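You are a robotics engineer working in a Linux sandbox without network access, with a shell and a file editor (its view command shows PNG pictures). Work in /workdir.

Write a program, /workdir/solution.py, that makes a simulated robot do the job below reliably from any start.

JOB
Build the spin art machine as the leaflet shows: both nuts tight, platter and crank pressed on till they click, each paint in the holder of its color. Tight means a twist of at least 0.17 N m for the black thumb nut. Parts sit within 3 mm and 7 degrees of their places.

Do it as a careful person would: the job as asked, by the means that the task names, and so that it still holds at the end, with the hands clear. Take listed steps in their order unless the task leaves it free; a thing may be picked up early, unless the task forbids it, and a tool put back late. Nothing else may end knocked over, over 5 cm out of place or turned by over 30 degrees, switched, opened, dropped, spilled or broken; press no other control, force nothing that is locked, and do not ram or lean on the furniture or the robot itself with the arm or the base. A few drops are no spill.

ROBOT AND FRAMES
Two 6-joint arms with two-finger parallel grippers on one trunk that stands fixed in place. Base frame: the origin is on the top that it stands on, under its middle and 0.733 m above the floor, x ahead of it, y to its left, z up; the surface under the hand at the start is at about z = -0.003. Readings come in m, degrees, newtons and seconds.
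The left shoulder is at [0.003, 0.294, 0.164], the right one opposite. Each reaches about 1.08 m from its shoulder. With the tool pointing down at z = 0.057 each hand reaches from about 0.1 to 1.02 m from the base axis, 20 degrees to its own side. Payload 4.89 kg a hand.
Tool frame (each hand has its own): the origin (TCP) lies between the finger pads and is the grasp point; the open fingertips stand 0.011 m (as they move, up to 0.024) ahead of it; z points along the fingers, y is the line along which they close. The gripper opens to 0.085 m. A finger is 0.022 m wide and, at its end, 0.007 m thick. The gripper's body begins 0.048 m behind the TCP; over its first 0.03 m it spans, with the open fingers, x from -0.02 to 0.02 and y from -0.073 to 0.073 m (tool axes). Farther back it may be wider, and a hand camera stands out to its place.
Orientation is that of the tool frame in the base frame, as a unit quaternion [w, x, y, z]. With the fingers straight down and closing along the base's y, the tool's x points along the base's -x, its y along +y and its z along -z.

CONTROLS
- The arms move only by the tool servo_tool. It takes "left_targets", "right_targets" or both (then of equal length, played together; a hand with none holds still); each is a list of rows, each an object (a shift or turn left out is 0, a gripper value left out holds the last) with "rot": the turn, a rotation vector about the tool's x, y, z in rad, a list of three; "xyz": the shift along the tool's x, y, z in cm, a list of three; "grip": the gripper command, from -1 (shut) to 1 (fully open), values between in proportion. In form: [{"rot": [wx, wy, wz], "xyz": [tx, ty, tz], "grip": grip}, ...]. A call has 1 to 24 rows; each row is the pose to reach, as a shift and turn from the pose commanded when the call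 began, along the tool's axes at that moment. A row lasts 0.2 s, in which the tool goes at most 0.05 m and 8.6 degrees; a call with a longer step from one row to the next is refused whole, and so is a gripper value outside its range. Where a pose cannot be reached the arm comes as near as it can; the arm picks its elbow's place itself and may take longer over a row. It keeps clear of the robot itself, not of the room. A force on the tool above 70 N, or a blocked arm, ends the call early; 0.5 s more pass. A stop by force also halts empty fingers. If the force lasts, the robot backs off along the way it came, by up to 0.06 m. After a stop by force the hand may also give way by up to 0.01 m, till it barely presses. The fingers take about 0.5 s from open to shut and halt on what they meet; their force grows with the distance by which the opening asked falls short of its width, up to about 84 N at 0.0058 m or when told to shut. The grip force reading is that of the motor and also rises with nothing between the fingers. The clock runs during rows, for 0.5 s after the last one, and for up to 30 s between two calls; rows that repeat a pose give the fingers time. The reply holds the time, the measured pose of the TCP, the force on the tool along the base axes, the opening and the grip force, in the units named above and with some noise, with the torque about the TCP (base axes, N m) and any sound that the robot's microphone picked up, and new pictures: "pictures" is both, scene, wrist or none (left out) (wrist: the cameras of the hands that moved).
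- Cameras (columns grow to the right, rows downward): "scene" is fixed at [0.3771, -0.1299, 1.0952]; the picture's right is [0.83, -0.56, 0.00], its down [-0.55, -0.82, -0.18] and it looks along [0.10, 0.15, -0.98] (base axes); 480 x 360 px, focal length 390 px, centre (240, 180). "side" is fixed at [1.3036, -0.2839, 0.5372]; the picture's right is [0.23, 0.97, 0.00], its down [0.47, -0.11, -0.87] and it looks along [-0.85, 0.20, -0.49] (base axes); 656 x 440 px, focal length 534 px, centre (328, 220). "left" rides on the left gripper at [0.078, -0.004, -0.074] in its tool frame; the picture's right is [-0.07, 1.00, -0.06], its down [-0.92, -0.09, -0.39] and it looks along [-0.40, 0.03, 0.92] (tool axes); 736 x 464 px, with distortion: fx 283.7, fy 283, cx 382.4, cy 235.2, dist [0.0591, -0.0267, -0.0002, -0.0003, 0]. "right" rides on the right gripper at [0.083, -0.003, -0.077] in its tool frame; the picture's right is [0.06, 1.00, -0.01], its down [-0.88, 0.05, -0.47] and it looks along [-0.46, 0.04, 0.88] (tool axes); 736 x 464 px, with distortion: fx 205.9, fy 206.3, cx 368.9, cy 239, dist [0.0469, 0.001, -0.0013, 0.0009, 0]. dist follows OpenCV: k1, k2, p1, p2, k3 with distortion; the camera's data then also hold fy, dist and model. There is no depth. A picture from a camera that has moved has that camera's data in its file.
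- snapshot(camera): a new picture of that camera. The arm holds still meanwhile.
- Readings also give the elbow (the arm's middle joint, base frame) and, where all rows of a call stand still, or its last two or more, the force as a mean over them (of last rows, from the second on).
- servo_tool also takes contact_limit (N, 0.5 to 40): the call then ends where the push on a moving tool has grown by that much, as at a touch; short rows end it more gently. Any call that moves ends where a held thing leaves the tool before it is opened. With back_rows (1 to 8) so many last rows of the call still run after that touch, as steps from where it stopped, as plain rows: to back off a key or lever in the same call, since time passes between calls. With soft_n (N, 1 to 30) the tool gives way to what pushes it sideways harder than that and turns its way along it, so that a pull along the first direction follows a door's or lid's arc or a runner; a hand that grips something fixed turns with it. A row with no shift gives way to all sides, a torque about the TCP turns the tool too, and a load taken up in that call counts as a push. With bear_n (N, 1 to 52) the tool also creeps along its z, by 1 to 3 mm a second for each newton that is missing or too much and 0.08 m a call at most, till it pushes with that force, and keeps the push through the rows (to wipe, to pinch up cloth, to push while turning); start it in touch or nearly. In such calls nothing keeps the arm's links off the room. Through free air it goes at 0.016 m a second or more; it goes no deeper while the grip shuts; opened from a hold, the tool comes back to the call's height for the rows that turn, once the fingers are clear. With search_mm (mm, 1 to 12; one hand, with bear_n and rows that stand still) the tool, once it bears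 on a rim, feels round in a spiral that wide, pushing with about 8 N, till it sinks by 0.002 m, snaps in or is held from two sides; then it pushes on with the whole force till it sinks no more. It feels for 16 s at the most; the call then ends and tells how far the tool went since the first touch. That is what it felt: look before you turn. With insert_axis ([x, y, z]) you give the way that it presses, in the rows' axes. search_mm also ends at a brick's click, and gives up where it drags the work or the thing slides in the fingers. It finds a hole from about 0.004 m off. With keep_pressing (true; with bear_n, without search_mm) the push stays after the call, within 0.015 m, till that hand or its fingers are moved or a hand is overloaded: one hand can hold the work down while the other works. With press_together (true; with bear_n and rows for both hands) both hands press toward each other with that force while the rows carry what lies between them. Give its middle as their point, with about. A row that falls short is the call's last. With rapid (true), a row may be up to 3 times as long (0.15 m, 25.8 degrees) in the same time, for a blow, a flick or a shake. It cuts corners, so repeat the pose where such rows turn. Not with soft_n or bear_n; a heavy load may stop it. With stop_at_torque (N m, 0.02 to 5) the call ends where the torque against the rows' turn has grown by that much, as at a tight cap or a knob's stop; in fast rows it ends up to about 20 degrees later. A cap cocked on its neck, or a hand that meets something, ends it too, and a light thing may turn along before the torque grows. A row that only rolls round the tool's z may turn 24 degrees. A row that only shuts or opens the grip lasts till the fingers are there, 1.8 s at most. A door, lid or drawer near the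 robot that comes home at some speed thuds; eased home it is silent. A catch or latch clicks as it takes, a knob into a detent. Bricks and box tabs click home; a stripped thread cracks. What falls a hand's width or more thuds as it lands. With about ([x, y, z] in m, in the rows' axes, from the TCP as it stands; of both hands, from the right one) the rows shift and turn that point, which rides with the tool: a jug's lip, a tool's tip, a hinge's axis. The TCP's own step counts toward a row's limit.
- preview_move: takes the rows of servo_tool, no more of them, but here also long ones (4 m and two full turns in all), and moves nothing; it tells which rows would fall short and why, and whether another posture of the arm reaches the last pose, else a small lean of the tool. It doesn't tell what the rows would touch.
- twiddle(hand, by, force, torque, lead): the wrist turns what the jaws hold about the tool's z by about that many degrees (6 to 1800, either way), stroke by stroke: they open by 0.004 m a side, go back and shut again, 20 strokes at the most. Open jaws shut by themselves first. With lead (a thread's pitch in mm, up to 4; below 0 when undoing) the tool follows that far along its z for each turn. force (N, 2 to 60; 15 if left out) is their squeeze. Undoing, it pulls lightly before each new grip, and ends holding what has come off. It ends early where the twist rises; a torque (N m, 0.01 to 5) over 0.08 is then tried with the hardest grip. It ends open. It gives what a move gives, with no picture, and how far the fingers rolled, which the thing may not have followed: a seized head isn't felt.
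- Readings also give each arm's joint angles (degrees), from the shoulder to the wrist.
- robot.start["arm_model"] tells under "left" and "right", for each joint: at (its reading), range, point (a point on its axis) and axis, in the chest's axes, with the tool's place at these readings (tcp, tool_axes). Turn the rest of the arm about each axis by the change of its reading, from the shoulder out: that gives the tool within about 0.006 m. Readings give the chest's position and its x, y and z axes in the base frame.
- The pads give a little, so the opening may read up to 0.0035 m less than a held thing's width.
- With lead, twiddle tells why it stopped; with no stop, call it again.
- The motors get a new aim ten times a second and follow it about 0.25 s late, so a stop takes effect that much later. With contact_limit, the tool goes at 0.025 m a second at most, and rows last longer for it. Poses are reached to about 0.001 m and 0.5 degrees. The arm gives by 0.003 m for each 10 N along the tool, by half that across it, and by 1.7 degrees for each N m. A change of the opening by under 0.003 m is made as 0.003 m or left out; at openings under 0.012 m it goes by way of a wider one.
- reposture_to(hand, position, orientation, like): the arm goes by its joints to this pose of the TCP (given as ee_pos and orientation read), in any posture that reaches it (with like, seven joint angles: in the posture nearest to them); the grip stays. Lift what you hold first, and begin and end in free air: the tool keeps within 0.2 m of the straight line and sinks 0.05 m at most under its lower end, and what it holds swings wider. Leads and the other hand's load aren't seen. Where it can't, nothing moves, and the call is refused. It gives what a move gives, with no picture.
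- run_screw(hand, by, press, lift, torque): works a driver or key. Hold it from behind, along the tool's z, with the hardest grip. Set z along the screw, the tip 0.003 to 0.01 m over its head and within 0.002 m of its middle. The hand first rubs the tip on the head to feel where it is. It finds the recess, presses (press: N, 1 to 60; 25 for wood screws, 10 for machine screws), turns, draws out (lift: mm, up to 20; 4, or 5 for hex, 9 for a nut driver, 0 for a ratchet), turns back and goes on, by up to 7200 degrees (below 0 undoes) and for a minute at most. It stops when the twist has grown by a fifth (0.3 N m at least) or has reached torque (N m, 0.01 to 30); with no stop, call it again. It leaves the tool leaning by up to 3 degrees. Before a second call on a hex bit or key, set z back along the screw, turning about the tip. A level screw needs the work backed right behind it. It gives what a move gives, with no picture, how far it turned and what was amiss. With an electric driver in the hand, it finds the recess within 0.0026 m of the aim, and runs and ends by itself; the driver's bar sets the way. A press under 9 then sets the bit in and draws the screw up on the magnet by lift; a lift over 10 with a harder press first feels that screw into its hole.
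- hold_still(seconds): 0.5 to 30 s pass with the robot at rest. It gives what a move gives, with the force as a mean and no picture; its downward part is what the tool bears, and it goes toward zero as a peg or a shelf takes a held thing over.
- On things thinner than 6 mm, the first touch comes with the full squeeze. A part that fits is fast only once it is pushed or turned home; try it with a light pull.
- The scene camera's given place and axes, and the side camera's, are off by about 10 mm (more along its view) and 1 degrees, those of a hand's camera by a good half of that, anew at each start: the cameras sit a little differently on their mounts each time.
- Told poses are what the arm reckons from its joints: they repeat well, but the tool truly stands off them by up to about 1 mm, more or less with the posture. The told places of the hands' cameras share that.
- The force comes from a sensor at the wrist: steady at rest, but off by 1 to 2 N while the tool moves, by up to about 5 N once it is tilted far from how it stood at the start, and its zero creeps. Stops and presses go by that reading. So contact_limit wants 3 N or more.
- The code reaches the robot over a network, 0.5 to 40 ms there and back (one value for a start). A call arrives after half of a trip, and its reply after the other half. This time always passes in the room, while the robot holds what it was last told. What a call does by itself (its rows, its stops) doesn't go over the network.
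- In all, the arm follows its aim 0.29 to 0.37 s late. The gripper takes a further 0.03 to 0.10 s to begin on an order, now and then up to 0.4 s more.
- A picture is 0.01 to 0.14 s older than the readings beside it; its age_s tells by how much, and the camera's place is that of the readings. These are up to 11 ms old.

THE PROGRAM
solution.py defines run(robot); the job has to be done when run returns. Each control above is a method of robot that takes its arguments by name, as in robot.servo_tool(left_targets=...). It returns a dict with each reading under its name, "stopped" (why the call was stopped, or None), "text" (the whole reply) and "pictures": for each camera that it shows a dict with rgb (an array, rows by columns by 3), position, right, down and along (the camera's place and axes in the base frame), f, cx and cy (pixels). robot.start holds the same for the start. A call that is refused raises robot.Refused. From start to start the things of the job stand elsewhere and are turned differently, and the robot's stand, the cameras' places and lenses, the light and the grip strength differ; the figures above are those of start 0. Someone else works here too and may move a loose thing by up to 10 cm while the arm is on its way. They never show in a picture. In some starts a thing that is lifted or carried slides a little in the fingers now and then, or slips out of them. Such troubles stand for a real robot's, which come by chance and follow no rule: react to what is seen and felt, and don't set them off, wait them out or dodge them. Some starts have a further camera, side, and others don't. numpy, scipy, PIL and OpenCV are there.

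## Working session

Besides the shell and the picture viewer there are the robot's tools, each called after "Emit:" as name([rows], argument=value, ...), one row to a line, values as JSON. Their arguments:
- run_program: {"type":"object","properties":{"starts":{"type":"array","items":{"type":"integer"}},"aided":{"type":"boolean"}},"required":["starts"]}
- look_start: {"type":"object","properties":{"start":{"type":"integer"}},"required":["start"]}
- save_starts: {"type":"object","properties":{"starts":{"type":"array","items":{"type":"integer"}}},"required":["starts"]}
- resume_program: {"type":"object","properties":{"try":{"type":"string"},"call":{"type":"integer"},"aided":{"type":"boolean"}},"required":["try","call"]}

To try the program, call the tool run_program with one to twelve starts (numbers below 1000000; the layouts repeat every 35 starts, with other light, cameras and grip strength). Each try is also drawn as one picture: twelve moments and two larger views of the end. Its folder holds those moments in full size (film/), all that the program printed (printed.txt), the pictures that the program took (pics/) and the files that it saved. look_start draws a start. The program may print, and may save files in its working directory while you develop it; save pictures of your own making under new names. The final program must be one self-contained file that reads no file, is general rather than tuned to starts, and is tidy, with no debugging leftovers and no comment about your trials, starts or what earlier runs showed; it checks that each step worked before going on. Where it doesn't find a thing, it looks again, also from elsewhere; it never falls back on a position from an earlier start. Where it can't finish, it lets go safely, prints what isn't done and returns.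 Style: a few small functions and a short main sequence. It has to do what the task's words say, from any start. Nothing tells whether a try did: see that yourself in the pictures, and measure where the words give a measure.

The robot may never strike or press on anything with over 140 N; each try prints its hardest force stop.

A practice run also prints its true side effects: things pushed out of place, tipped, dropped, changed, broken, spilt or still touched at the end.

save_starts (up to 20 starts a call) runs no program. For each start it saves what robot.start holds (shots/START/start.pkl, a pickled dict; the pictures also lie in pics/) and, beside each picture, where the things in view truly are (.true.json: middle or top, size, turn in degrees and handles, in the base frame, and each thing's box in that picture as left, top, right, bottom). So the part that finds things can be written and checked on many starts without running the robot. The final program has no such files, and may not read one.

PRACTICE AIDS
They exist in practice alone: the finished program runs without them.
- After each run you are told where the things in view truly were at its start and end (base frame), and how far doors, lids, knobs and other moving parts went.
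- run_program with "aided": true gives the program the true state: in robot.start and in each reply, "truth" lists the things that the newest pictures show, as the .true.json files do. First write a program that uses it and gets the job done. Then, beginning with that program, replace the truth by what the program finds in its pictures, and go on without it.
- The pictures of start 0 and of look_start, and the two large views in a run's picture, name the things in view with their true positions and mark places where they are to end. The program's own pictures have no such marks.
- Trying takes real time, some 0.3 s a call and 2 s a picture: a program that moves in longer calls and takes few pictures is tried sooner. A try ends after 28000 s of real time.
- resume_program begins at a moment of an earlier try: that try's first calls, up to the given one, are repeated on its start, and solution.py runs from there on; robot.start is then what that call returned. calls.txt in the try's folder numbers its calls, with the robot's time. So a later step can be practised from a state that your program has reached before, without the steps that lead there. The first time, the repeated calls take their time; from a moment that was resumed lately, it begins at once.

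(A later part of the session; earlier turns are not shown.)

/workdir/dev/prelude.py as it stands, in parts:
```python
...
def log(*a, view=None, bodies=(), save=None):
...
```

```bash
cd /workdir/runs; ls 011_start7 | head -20 | tr '\n' ' '; echo; grep -v '   T ' 011_start7/log.txt | grep -v 'seek\|inspect\|holder\|   up ' | cut -c1-170
```

```text
calls.txt film film.png log.txt o001.jpg o002.jpg o003.jpg o004.jpg o005.jpg o006.jpg o007.jpg o008.jpg o009.jpg o010.jpg o011.jpg o012.jpg o013.jpg o014.jpg o015.jpg o016.jpg 
  45   61 calibrated left [-8.  1.  1.  8.  3.  1.] [0.5485 0.0081 0.0256] 0.9589 0.66
  70   97 calibrated right [-2. -1.  4.  6. -1. -4.] [0.5474 0.0091 0.0255] 0.9604 0.73
  89  125 board [0.5915 0.0142 0.0104] 94.6 leaflet [0.276 0.067] 91.0
  89  125 ===== purple gear
  97  171 grasp purple gear at [ 0.7642 -0.2713  0.0096] tilt 0 right cost 8.1 pitch 0 tooltilt 0 gripz 28 crowd 0.0
  99  176   before grasp 0.62 [0.3 0.  0. ] [o001]
 101  181   gap 17.2 of 16.9 30.8 [ 0.2 -0.6  0.2]
 102  181   load 0.50/0.50 [-0.   0.2 -0.7] [ 0.4  0.3 -0.7] gap 17.2 [o002]
 107  189   load 0.43/0.43 [-0.6 -0.3  0.1] [-0.4  0.2  0.5] gap 17.2 [o003]
 107  189   base moved [0.2 0.1 0.1] 0.01 deg sup 0.77 [o004]
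 109  191   load 0.42/0.42 [-0.7 -0.2  0.6] [-0.5  0.3  0.2] gap 17.2 [o005]
 109  191   base moved [-0.1  0.2 -0. ] 0.03 deg sup 0.75 [o006]
 111  197   lowered to -0.5 [ 0.2 -1.2  1.4] off [ 0.2 -0. ]
 118  205   base moved [-0.3 -0.3 -0.3] 0.04 deg sup 0.76 [o007]
 118  205   confirm 0.64 [-0.   0.3 -0.5] [o008]
 118  205 ===== green gear
 125  214 grasp green gear at [ 0.5095 -0.3359  0.0108] tilt 0 right cost 5.7 pitch 0 tooltilt 0 gripz 20 crowd 0.0
 127  218   before grasp 0.70 [-0.  -0.1  0. ] [o009]
 129  222   gap 15.1 of 15.4 30.4 [-0.9 -0.3  1. ]
 130  222   load 0.76/0.76 [-0.3 -0.2  0.8] [-0.7  0.3 -0.1] gap 15.1 [o010]
 135  230   load 0.66/0.66 [-0.1 -0.1 -0. ] [0.3 0.2 0.4] gap 15.1 [o011]
 135  230   base moved [ 0.4 -0.1  0.1] 0.02 deg sup 0.73 [o012]
 137  232   load 0.69/0.69 [ 0.1 -0.1  0. ] [0.3 0.1 0.3] gap 15.1 [o013]
 137  232   base moved [ 0.2 -0.1 -0. ] 0.02 deg sup 0.70 [o014]
 139  238   lowered to 1.4 [-0.6 -0.5  0.7] off [-0.1  0.3]
 146  248   base moved [-0.6  0.1  0.2] 0.06 deg sup 0.73 [o015]
 146  248   confirm 0.66 [-0.2 -0.  -0. ] [o016]
 146  248 ===== orange gear
 153  257 grasp orange gear at [ 0.6973 -0.4069  0.0104] tilt 0 right cost 7.5 pitch 0 tooltilt 0 gripz 28 crowd 0.0
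 155  261   before grasp 0.66 [-0.1 -0.1  0. ] [o017]
 157  265   gap 17.2 of 16.9 30.7 [-0.6 -0.7  0.5]
 158  265   load 0.69/0.69 [-0.4  0.1  0.2] [-0.6 -0.2 -0.2] gap 17.2 [o018]
 163  275   load 0.53/0.53 [-0.3 -0.3  0.1] [ 0.3 -0.2  0.2] gap 17.2 [o019]
 163  275   base moved [ 0.2  0.1 -0.1] 0.01 deg sup 0.73 [o020]
 165  276   load 0.50/0.50 [-0.1 -0.4 -0.1] [ 0.3 -0.3  0.1] gap 17.2 [o021]
 165  276   base moved [ 0.  -0.1  0.2] 0.00 deg sup 0.73 [o022]
 167  282   lowered to 0.3 [-0.4  0.   3.1] off [0.3 0.3]
 174  291   base moved [-0.1  0.2 -0.3] 0.01 deg sup 0.75 [o023]
 174  291   confirm 0.63 [ 0.2 -0.2  0.4] [o024]
 174  291 ===== bridge
 182  307 grasp bridge at [0.6983 0.0192 0.01  ] tilt 0 left cost 8.8 pitch 0 tooltilt 0 gripz 2 crowd 0.0
 184  311   before grasp 0.64 [0.3 0.2 0. ] [o025]
 186  316   gap 36.9 of 36.9 30.8 [ 0.2 -0.6  0.5]
 187  316   load 0.64/0.64 [ 2. -0.  0.] [-0.2 -0.2  0. ] gap 36.9 [o026]
 191  322   load 0.47/0.47 [-0.1 -0.   0.3] [ 0.  -0.4  0. ] gap 36.9 [o027]
 191  322   SLID
 191  322   base moved [ 1.1 -1.1 -0. ] 0.26 deg sup 0.70 [o028]
 193  323   load 0.51/0.51 [ 0.2 -0.2 -0.3] [-0.2  0.1  0.1] gap 36.9 [o029]
 193  323   SLID
 193  323   base moved [ 0.1  0.2 -0. ] 0.03 deg sup 0.74 [o030]
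 195  329   lowered to 0.5 [-0.5 -0.5  4.2] off [ 0.6 -0.5]
 202  338   base moved [-0.2 -0.7  0. ] 0.03 deg sup 0.72 [o031]
 202  338   confirm 0.54 [0.4 0.6 0.1] [o032]
 202  338 ===== first nut
 210  352 grasp first nut at [ 0.5746 -0.2864  0.0105] tilt 0 right cost 6.1 pitch 0 tooltilt 0 gripz 4 crowd 0.0
 212  357   before grasp 0.71 [0.1 0.  0. ] [o033]
 214  361   gap 24.4 of 23.8 31.0 [-0.7 -0.1  0.3]
 215  361   load 0.49/0.49 [ 0.4  0.1 -1.1] [ 0.5  3.2 -0. ] gap 24.4 [o034]
 218  366   load 0.64/0.64 [-2.7 -0.2  2.2] [ 1.2 -2.  -0. ] gap 24.4 [o035]
 218  366   SLID
 218  366   base moved [-0.8  1.4  0. ] 0.24 deg sup 0.79 [o036]
 220  367   load 0.58/0.58 [-0.7  0.3  1.1] [ 0.4 -1.8 -0. ] gap 24.4 [o037]
 220  367   base moved [0.3 0.2 0.2] 0.01 deg sup 0.79 [o038]
 222  370   lowered to 9.2 [-0.3  0.3  0.4] off [-0.2  0. ]
 223  379   felt to 4.9 stopped in row 2 (right hand): it sank and bears again, or is held from two sides; the commanded pose is now the measured one off [-3.7 -4.9]
 224  380   lowered to 4.9 [-0.2 -0.8 -0.4] off [-3.7 -4.9]
 231  389   base moved [-1.6 -3.  -0.2] 0.95 deg sup 0.80 [o039]
 231  389   confirm 0.71 [0.1 0.1 0.7] [o040]
 231  389 reach over right cost 10.8 (-75, 0, 75, 140, -140)
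 233  391   base moved [0.3 0.2 0. ] 0.12 deg sup 0.81 [o041]
 235  395   nut stands off 8.11
 238  400 hold left cost -3.3 tilt 0
 241  409   holds with [ 0.4 -0.6  1.6]
 242  472   twiddle 1130.0 7 None sunk 4.1 None [0.1, -0.3, 1.1]
 243  532   twiddle 900.0 6 None sunk 6.5 None [-0.1, 0.0, 2.0]
 244  585   twiddle 615.0 6 the twist at the wrist rose to the torque asked for sunk 8.9 None [0.2, 0.1, 2.1]
 251  602   nut stands off 0.61
 252  603 ===== second nut
 260  618 grasp second nut at [0.5777 0.4399 0.0102] tilt 0 left cost 5.9 pitch 0 tooltilt 0 gripz 4 crowd 0.0
 262  624   before grasp 0.73 [0.2 0.  0. ] [o042]
 264  628   gap 24.4 of 23.8 30.7 [0.  0.1 1.7]
 265  628   load 0.60/0.60 [-0.4  0.5  1.9] [ 0.6  0.4 -0. ] gap 24.4 [o043]
 268  635   load 0.49/0.49 [-0.6  0.3  0.7] [0.7 0.8 0. ] gap 24.4 [o044]
 268  635   base moved [-0.1 -1.4 -0.5] 0.29 deg sup 0.83 [o045]
 270  636   load 0.51/0.51 [-0.5  0.2  0.7] [0.3 0.8 0. ] gap 24.4 [o046]
 270  636   base moved [ 0.   0.2 -0.3] 0.02 deg sup 0.87 [o047]
 272  639   lowered to 9.6 [-0.1 -0.2  2.2] off [-0.4  0.7]
 273  649   felt to 8.9 stopped in row 2 (left hand): it sank and bears again, or is held from two sides; the commanded pose is now the measured one off [-2.6  0.5]
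 274  650   lowered to 8.9 [-0.2  0.1  2.1] off [-2.6  0.5]
 281  659   base moved [-1.2 -1.   1.6] 0.85 deg sup 0.72 [o048]
 281  659   confirm 0.58 [ 0.5 -0.1 -0.3] [o049]
 281  659 reach over left cost 10.6 (-75, 0, 75, 140, -140)
 283  664   base moved [-0.1 -0.1 -0.3] 0.14 deg sup 0.75 [o050]
 285  668   nut stands off 8.37
 288  673 hold right cost -3.3 tilt 0
 292  686   holds with [ 0.4 -0.6 -0.1]
 293  748   twiddle 1130.0 7 None sunk 2.9 None [0.0, -0.5, -0.6]
 294  817   twiddle 1080.0 7 None sunk 6.5 None [0.0, -0.2, -0.5]
 295  862   twiddle 444.0 5 the twist at the wrist rose to the torque asked for sunk 8.9 None [0.5, -0.2, -0.6]
 303  883   nut stands off 0.87
 304  884 ===== splash guard
 311  892 grasp splash guard at [0.4943 0.2508 0.0115] tilt 0 left cost 5.4 pitch 0 tooltilt 0 gripz 10 crowd 0.0
 314  900   before grasp 0.75 [-0.1  0.2  0. ] [o051]
 316  904   gap 3.6 of 3.8 26.7 [-0.7 -0.5  1.8]
 317  904   load 0.67/0.67 [-0.3  0.3  0.6] [-0.1 -0.2 -0.5] gap 3.6 [o052]
 322  911   load 0.70/0.70 [ 0.  -0.   0.8] [ 0.2 -0.3  0.2] gap 3.6 [o053]
 322  911   base moved [-1.6  0.5 -0.1] 0.28 deg sup 0.73 [o054]
 324  913   load 0.70/0.70 [ 0.  -0.1  0.4] [ 0.1 -0.2  0.1] gap 3.6 [o055]
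 324  913   base moved [ 0.1  0.  -0. ] 0.02 deg sup 0.73 [o056]
 326  917   lowered to 1.3 [-0.9 -0.6  3.1] off [ 0.  -0.2]
 333  927   base moved [ 0.2 -0.6 -0.2] 0.01 deg sup 0.73 [o057]
 333  927   confirm 0.75 [-0.6  0.   1.2] [o058]
 333  927 ===== crank
 341  942 grasp crank at [ 0.4526 -0.2579  0.0192] tilt 92 right cost 16.9 pitch -35 tooltilt 57 gripz 10 crowd 0.8
 344  952   before grasp 0.62 [-0.   0.  -0.6] [o059]
 346  956   gap 15.1 of 14.8 30.9 [ 0.5 -2.9 -1.3]
 347  956   load 0.57/0.57 [ 1.4 -0.2 -2.5] [-0.8  0.3 -0.5] gap 15.1 [o060]
 348  958 set down crank [ 0.519 -0.283  0.01 ] cost -9.2 tilt 0 tooltilt 35
 350  966   at -0.7 [-1.   2.5  0.7]
 359  977 grasp crank at [ 0.519  -0.2832  0.01  ] tilt 0 right cost 6.1 pitch 0 tooltilt 0 gripz 2.5 crowd 0.0
 362  986   before grasp 0.65 [0.1 0.5 0. ] [o061]
 364  990   gap 17.2 of 16.9 31.1 [ 1.1  0.3 -0.2]
 365  990   load 0.64/0.64 [ 0.8 -0.4 -1.1] [ 0.3 -0.2 -0.1] gap 17.2 [o062]
 370  998   load 0.65/0.65 [ 0.3  0.1 -0.5] [ 0.5  0.1 -0.1] gap 17.2 [o063]
 370  998   base moved [-0.9  1.4 -0. ] 0.26 deg sup 0.76 [o064]
 372  999   load 0.56/0.56 [ 0.2  0.1 -0.3] [ 1.   0.2 -0.7] gap 17.2 [o065]
 372  999   base moved [ 0.2  0.1 -0.1] 0.00 deg sup 0.77 [o066]
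 374 1003   lowered to 0.6 [0.3 0.4 0.7] off [-0.2  0. ]
 381 1012   base moved [-0.5  0.   0.1] 0.02 deg sup 0.78 [o067]
 381 1012   confirm 0.62 [-0.3  0.2  0.2] [o068]
 381 1012 reach over right cost 10.5 (0,)
 383 1015   base moved [ 0.  -0.1  0.1] 0.02 deg sup 0.78 [o069]
 385 1020   top at 2.30 [ 0.  -0.1  0. ] clicks [0, 0]
 386 1022   pressed 20 [-2.1 -2.  19.7] None
 387 1024     heard snap
 387 1024   pressed 35 [-4.7 -4.  33.9] snap
 389 1026   top at 0.85 [1.  0.2 0.3]
 390 1028 ===== platter
 398 1042 grasp platter at [0.5371 0.3686 0.0097] tilt 0 left cost 5.9 pitch 0 tooltilt 0 gripz 6 crowd 0.0
 400 1045   before grasp 0.61 [-0.1  0.3  0. ] [o070]
 402 1050   gap 15.1 of 14.8 31.3 [-1.2 -0.8  2.4]
 403 1050   load 0.75/0.75 [-1.   0.2  0.8] [ 0.1  0.5 -0. ] gap 15.1 [o071]
 408 1057   load 0.68/0.68 [ 0.4  0.  -0.6] [-0.1  0.  -0. ] gap 15.1 [o072]
 408 1057   base moved [ 1.6 -0.9 -0.3] 0.22 deg sup 0.80 [o073]
 410 1058   load 0.72/0.72 [ 0.3 -0.1 -0.7] [0.1 0.  0. ] gap 15.1 [o074]
 410 1058   base moved [ 0.2  0.2 -0.2] 0.01 deg sup 0.76 [o075]
 412 1062   lowered to 1.7 [-1.5 -0.4  5.4] off [0.4 0.3]
 419 1072   base moved [-0.3 -0.4  0.8] 0.02 deg sup 0.73 [o076]
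 419 1072   confirm 0.69 [-0.   0.5  0.1] [o077]
 419 1072 reach over left cost 10.4 (0,)
 421 1075   base moved [-1.5  0.6  0.4] 0.15 deg sup 0.76 [o078]
 423 1079   top at 2.42 [-0.9 -0.6  3.3] clicks [0, 1]
 424 1081     heard snap
 424 1081   pressed 20 [-4.5 -0.2 20.5] snap
 426 1084   top at 1.06 [-1.1 -1.   2.7]
 427 1085 ===== red paint
 434 1095 grasp red paint at [0.4984 0.4313 0.01  ] tilt 0 left cost 5.1 pitch 0 tooltilt 0 gripz 18 crowd 0.0
 436 1098   before grasp 0.61 [-0.   0.2  0. ] [o079]
 438 1102   gap 22.9 of 22.9 17.5 [-1.2 -0.8  2.4]
 439 1102   load 0.47/0.47 [-1.3  0.4  0.8] [-0.6 -0.4 -0. ] gap 22.9 [o080]
 445 1115   load 0.55/0.55 [-0.2 -0.3  0.6] [0.3 0.7 0. ] gap 22.9 [o081]
 445 1115   base moved [ 1.9 -1.1  0.3] 0.12 deg sup 0.71 [o082]
 447 1117   load 0.52/0.52 [-0.4 -0.6  1. ] [0.7 0.5 0. ] gap 22.9 [o083]
 447 1117   SLID
 447 1117   base moved [ 1.1 -0.8  2.4] 0.11 deg sup 0.53 [o084]
 449 1120   lowered to 9.7 [-1.  -0.7  2.4] off [0.1 0.4]
 450 1130   felt to -1.3 stopped in row 2 (left hand): it sank and bears again, or is held from two sides; the commanded pose is now the measured one off [-0.6 -1.7]
 451 1131   lowered to -1.3 [-1.1 -0.6  1.5] off [-0.6 -1.7]
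 459 1141   base moved [ 1.7 -0.1 -0.5] 0.05 deg sup 0.31 [o085]
 468 1151   confirm 0.57 [ 0.1 -0.  -0.3] [o086]
 468 1151 ===== yellow paint
 475 1162 grasp yellow paint at [0.7472 0.1199 0.0101] tilt 0 left cost 8.3 pitch 0 tooltilt 0 gripz 18 crowd 0.0
 477 1165   before grasp 0.66 [0.1 0.2 0. ] [o087]
 479 1170   gap 22.9 of 22.9 17.9 [-0.8 -0.5  1.9]
 480 1170   load 0.42/0.42 [-0.3  0.4  0.3] [-0.1 -0.9 -0. ] gap 22.9 [o088]
 486 1181   load 0.56/0.56 [-0.7 -0.4  1.2] [-0.1  0.8  0. ] gap 22.9 [o089]
 486 1181   SLID
 486 1181   base moved [ 0.4  0.8 -0.1] 0.03 deg sup 0.70 [o090]
 488 1182   load 0.51/0.51 [-0.1  0.  -0.1] [ 0.5 -0.5 -0. ] gap 22.9 [o091]
 488 1182   base moved [ 0.4  0.2 -0.3] 0.00 deg sup 0.65 [o092]
 490 1187   lowered to -0.2 [-1.1 -0.4  4.6] off [ 0.3 -0.6]
 497 1196   base moved [-0.6 -0.4  0. ] 0.00 deg sup 0.71 [o093]
 497 1196   confirm 0.58 [ 0.2 -0.   0.4] [o094]
 497 1196 ===== blue paint
 504 1205 grasp blue paint at [0.666  0.4319 0.0102] tilt 0 left cost 7.0 pitch 0 tooltilt 0 gripz 18 crowd 0.0
 506 1211   before grasp 0.49 [0.  0.1 0. ] [o095]
 508 1216   gap 23.1 of 22.9 17.8 [-1.2 -0.3  2.3]
 509 1216   load 0.50/0.50 [-1.5  0.2  2.3] [-0.  -0.3 -0. ] gap 23.1 [o096]
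 514 1224   load 0.52/0.52 [ 0.  -0.3 -0.5] [0.1 0.1 0. ] gap 23.1 [o097]
 514 1224   base moved [ 0.4  0.  -0.2] 0.03 deg sup 0.66 [o098]
 516 1225   load 0.48/0.48 [ 0.1 -0.1 -0.7] [ 0.1 -0.1  0. ] gap 23.1 [o099]
 516 1225   base moved [-0.1  0.1 -0.1] 0.03 deg sup 0.58 [o100]
 518 1230   lowered to 1.4 [-1.3 -0.8  2.6] off [ 0.1 -0.2]
 525 1239   base moved [ 0.  -0.3  0.3] 0.22 deg sup 0.71 [o101]
 525 1239   confirm 0.60 [-0.  -0.3  0.1] [o102]
```

```bash
cd /workdir/runs; for s in 13 9; do cat 011_start$s/printed.txt | tail -8; tail -3 011_start$s/log.txt | cut -c1-200; ls 011_start$s; done
```

```text
  79  109 inspect [0.538 0.239 0.023] left cost 5 [-0. -0. -1.]
  89  126 holder red paint {-100.3: 158, -55.2: 0, -10.0: 0}
  89  126 holder yellow paint {-100.3: 0, -55.2: 141, -10.0: 0}
calls.txt
film
film.png
log.txt
pics
printed.txt
solution.py
  89  123   seek bridge [ 0.544 -0.338] 0.03 (array([ 0.5948, -0.2345,  0.0118]), 30)
  89  123   seek bridge [0.668 0.11 ] 0.67 (array([0.6669, 0.0084, 0.016 ]), 0)
  89  123   seek splash guard [0.48 0.27] 0.80 (array([0.4767, 0.2479, 0.0249]), 0)
calls.txt
film
film.png
log.txt
pics
printed.txt
solution.py
```

```bash
cat /sys/fs/cgroup/memory.events /sys/fs/cgroup/memory.max /sys/fs/cgroup/memory.peak 2>&1 | tr '\n' ' '; dmesg 2>/dev/null | tail -3; free -m; cd /workdir/runs; for s in 7 16 2 12 1 13; do echo $s $(stat -c %y 011_start$s/pics/$(ls 011_start$s/pics | head -1) 011_start$s/state89.txt 011_start$s/log.txt 011_start$s/film.png 2>/dev/null | cut -c12-19); done; du -sh .; df -h . | tail -1
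```

```text
cat: /sys/fs/cgroup/memory.events: No such file or directory cat: /sys/fs/cgroup/memory.max: No such file or directory cat: /sys/fs/cgroup/memory.peak: No such file or directory                total        used        free      shared  buff/cache   available
Mem:            3983         261        3802          13          88        3722
Swap:              0           0           0
7 00:00:00 01:49:31 02:47:00 00:00:00
16 00:00:00 01:49:07 02:44:53 00:00:00
2 00:00:00 01:47:55 03:07:49 00:00:00
12 00:00:00 01:49:09 02:50:05 00:00:00
1 00:00:00 01:49:24 01:52:09 00:00:00
13 00:00:00 01:46:48 00:00:00
3.1G	.
/dev/vda        252G  4.7G   77G   6% /
```

```bash
cd /workdir/runs; cat > /workdir/dev/lg <<'E'
#!/bin/bash
# lg run start from-pattern nlines [extra exclude]
grep -v "holder\|   up \|${5:-   T \|seek\|inspect}" /workdir/runs/$1_start$2/log.txt | sed -n "/$3/,\$p" | head -${4:-40} | sed 's/; the commanded pose is now the measured one//; s/  */ /g' | cut -c1-${W:-150}
E
chmod +x /workdir/dev/lg; L="bash /workdir/dev/lg"; $L 011 4 "= first nut" 14; echo; $L 011 22 "= orange" 14; echo; $L 011 15 "= second nut" 24; echo; $L 011 2 "= platter" 28; echo; $L 011 12 "= second nut" 62
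```

```text
 212 368 ===== first nut
 220 382 grasp first nut at [ 0.4655 -0.3394 0.0104] tilt 0 right cost 4.9 pitch 0 tooltilt 0 gripz 4 crowd 0.0
 222 385 before grasp 0.56 [ 0.1 -0.4 0. ] [o033]
 224 389 gap 24.8 of 23.9 34.1 [ 0.4 -0.6 0.7]
 225 389 load 0.00/0.00 [ 0.1 -0. 0.7] [-0.2 -0.4 -0. ] gap 24.8 [o034]
 225 389 TROUBLE the first nut does not sit right in the fingers | []
 226 392 set down first nut [ 0.503 -0.276 0.01 ] cost -9.2 tilt 0 tooltilt 0
 228 400 at 0.2 [0.7 0.8 2.7]
 237 411 grasp first nut at [ 0.5033 -0.2757 0.0103] tilt 0 right cost 5.4 pitch 0 tooltilt 0 gripz 4 crowd 0.0
 239 414 before grasp 0.66 [-0.4 0. 0. ] [o035]
 241 419 gap 23.6 of 23.9 34.1 [-0.4 -0.1 0.4]
 242 419 load 0.08/0.08 [-0.8 0.4 0.9] [ 0.1 0.6 -0. ] gap 23.6 [o036]
 242 419 TROUBLE the first nut does not sit right in the fingers | []
 243 422 set down first nut [ 0.529 -0.27 0.01 ] cost -9.3 tilt 0 tooltilt 0

 149 270 ===== orange gear
 156 280 grasp orange gear at [ 0.4951 -0.3791 0.0077] tilt 0 right cost 5.5 pitch 0 tooltilt 0 gripz 28 crowd 0.0
 158 293 before grasp 0.24 [-0.1 -0.2 0. ] [o017]
 158 293 TROUBLE the orange gear has moved | []
 167 305 grasp orange gear at [ 0.4951 -0.379 0.0076] tilt 0 right cost 5.5 pitch 0 tooltilt 0 gripz 28 crowd 0.0
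 170 315 before grasp 0.55 [-0.1 0.2 0. ] [o018]
 172 319 gap 17.5 of 17.4 43.9 [0.1 0.8 0.4]
 173 319 load 0.63/0.63 [-0.9 0.2 0.9] [ 0.6 -0.2 -0.2] gap 17.5 [o019]
 178 328 load 0.10/0.10 [ 0. -0.2 0.3] [-0.6 0.1 -0.3] gap 17.5 [o020]
 178 328 TROUBLE the orange gear does not sit right in the fingers | []
 179 332 set down orange gear [ 0.559 -0.253 0.008] cost -9.0 tilt 0 tooltilt 0
 183 345 at 0.3 [ 0.1 -0.4 0.5]
 192 357 grasp orange gear at [ 0.5586 -0.2528 0.0077] tilt 0 right cost 6.3 pitch 0 tooltilt 0 gripz 28 crowd 0.0
 194 363 before grasp 0.51 [0.1 0.1 0. ] [o021]

 260 608 ===== second nut
 268 623 grasp second nut at [0.6722 0.2914 0.0109] tilt 0 left cost 7.0 pitch 0 tooltilt 0 gripz 4 crowd 0.0
 270 627 before grasp 0.68 [0.2 0. 0. ] [o042]
 272 631 gap 23.0 of 23.3 85.4 [-0.6 -0.9 1.2]
 273 631 load 0.60/0.60 [ 0.7 0.2 -1.9] [-0.1 3.5 0. ] gap 23.0 [o043]
 277 640 load 0.41/0.42 [-1.8 -0.4 -2.6] [ 0.3 -12.6 -0. ] gap 22.7 [o044]
 277 640 SLID
 277 640 base moved [-0.5 -0.2 0.2] 0.88 deg sup 0.87 [o045]
 279 642 load 0.47/0.49 [-2. 0.3 3.9] [-0.4 10.4 -0. ] gap 22.7 [o046]
 279 642 SLID
 279 642 base moved [ 0.1 -0.9 0.2] 0.09 deg sup 0.79 [o047]
 281 646 lowered to 7.3 [-0.3 -0.1 1.4] off [-0. -0.1]
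 288 655 base moved [-0.2 0.6 0.1] 0.00 deg sup 0.63 [o048]
 288 655 confirm 0.00 [ 1. -1.1 -1.6] [o049]
 288 655 TROUBLE the second nut is not on its seat | []
 471 1089 TROUBLE the second nut is not to be found | []
 539 1275 TROUBLE the right arm was stopped: out of reach | ["m; short by 0.015 m and 1.0 degrees)\nright joints allow a turn about the tool's z of: [
 540 1277 TROUBLE the right arm was stopped: out of reach | ["m; short by 0.036 m and 2.0 degrees)\nright joints allow a turn about the tool's z of: [
 541 1279 TROUBLE the right arm was stopped: out of reach | ["m; short by 0.036 m and 2.0 degrees)\nright joints allow a turn about the tool's z of: [
 542 1281 TROUBLE the right arm was stopped: out of reach | ["m; short by 0.036 m and 2.0 degrees)\nright joints allow a turn about the tool's z of: [
 543 1283 TROUBLE the right arm was stopped: out of reach | ["m; short by 0.036 m and 2.0 degrees)\nright joints allow a turn about the tool's z of: [

 431 1019 ===== platter
 439 1034 grasp platter at [0.7434 0.353 0.0012] tilt 17 left cost 8.3 pitch 0 tooltilt 17 gripz 6 crowd 0.0
 441 1039 before grasp 0.62 [-0.1 -0.2 0.1] [o075]
 443 1044 gap 15.2 of 14.9 58.3 [ 0.4 -1. 1.9]
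 444 1044 load 0.69/0.69 [-0.3 0.2 0.5] [ 0. 0.7 -0. ] gap 15.2 [o076]
 449 1052 load 0.66/0.66 [ 0. -0.1 -0.8] [-0.1 0.2 0. ] gap 15.2 [o077]
 449 1052 base moved [ 0.4 0.3 -0.2] 0.04 deg sup 0.81 [o078]
 451 1054 load 0.71/0.71 [ 0.2 0.1 -1. ] [ 0.2 0.1 -0. ] gap 15.2 [o079]
 451 1054 base moved [ 0.1 -0.2 0.1] 0.08 deg sup 0.77 [o080]
 453 1058 lowered to 1.8 [ 0. -0.8 5.7] off [0.4 0.3]
 460 1068 base moved [ 0.1 -0.1 0.5] 0.07 deg sup 0.71 [o081]
 460 1068 confirm 0.00 [ 0. -0. 0.] [o082]
 460 1068 TROUBLE the platter is not on its seat | []
 635 1422 TROUBLE the platter is not to be found | []
 810 1808 TROUBLE the platter is not to be found | []
 994 2152 TROUBLE the platter is not to be found | []
1200 2572 TROUBLE the platter is not to be found | []
1369 2922 TROUBLE the platter is not to be found | []
1568 3293 TROUBLE the platter is not to be found | []

 257 582 ===== second nut
 265 598 grasp second nut at [0.7559 0.1571 0.0015] tilt 91 left cost 30.5 pitch -110 tooltilt 19 gripz 4 crowd 0.0
 267 606 before grasp 0.57 [-0. -0. 0.] [o042]
 269 610 gap 25.2 of 24.2 74.8 [ 2.2 -0.7 1.5]
 270 610 load 0.19/0.19 [ 0.9 -0.1 -1.1] [0.2 1.9 0.2] gap 25.2 [o043]
 270 610 TROUBLE the second nut does not sit right in the fingers | []
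 271 613 set down second nut [ 0.527 -0.252 0.014] cost 20.8 tilt 90 tooltilt 20
 275 623 at -1.1 [ 0.2 -0.5 2. ]
 285 642 grasp second nut at [ 0.5257 -0.2526 0.0137] tilt 91 right cost 8.9 pitch -35 tooltilt 56 gripz 4 crowd 0.0
 288 650 before grasp 0.58 [ 0. -0. 0.2] [o044]
 290 655 gap 25.2 of 24.2 74.7 [ 3.9 1.9 -0.7]
 291 655 load 0.45/0.45 [ 1. -0. -2.3] [ 0.1 0.5 -0. ] gap 25.2 [o045]
 296 664 load 0.79/0.79 [-0.8 0.3 0.9] [-0. -0.4 -0.1] gap 25.2 [o046]
 296 664 base moved [-2.6 -0.4 -0.5] 0.72 deg sup 0.22 [o047]
 308 684 load 0.79/0.79 [-0.7 0.3 0.7] [-0. -0.3 -0.1] gap 25.2 [o048]
 308 684 base moved [-1.8 -1.4 -0.2] 0.15 deg sup 0.21 [o049]
 320 704 load 0.80/0.80 [-0.7 0.3 0.7] [-0.2 -0.4 0. ] gap 25.2 [o050]
 320 704 base moved [-1.6 -1.5 -0.2] 0.03 deg sup 0.22 [o051]
 329 715 TROUBLE the base is not to be made out | []
 330 720 set down second nut [ 0.582 -0.241 0.002] cost -9.2 tilt 0 tooltilt 35
 332 727 at -0.8 [-0.4 0.1 -1.5]
 341 739 grasp second nut at [ 0.5817 -0.2401 0.0023] tilt 0 right cost 6.1 pitch 0 tooltilt 0 gripz 4 crowd 0.0
 343 742 before grasp 0.60 [-0. 0.1 0. ] [o052]
 345 746 gap 24.0 of 24.2 74.8 [0. 0. 0.5]
 346 746 load 0.49/0.49 [ 1.4 0.3 -2.1] [-0.2 3.4 0. ] gap 24.0 [o053]
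 351 754 load 0.55/0.55 [-2.3 0. 2.8] [-0.3 -3.2 0. ] gap 24.0 [o054]
 351 754 base moved [-0.5 -0.4 -0.4] 0.01 deg sup 0.82 [o055]
 353 756 load 0.59/0.59 [-2.8 -0.1 3. ] [ 0.1 -3.7 0. ] gap 24.0 [o056]
 353 756 SLID
 353 756 base moved [ 0.1 0.1 -0.3] 0.05 deg sup 0.78 [o057]
 355 760 lowered to 8.5 [ 0. -0.3 4.5] off [-0.4 -0. ]
 362 768 base moved [-0.1 0. 0.2] 0.01 deg sup 0.70 [o058]
 362 768 confirm 0.00 [-1.9 -2.2 3.2] [o059]
 362 768 TROUBLE the second nut is not on its seat | []
 556 1232 TROUBLE the second nut is not to be found | []
 736 1654 grasp second nut at [ 0.7016 -0.3606 0.0135] tilt 79 right cost 23.7 pitch 45 tooltilt 34 gripz 4 crowd 4.2
 738 1686 before grasp 0.00 [-0.3 0.1 1.1] [o060]
 738 1686 TROUBLE the second nut has moved | []
 933 2150 TROUBLE the second nut is not to be found | []
1037 2382 grasp second nut at [ 0.7021 -0.3598 0.0145] tilt 79 right cost 22.1 pitch 45 tooltilt 34 gripz 4 crowd 3.6
1040 2419 before grasp 0.00 [0.4 0.3 0.5] [o061]
1040 2419 TROUBLE the second nut has moved | []
```

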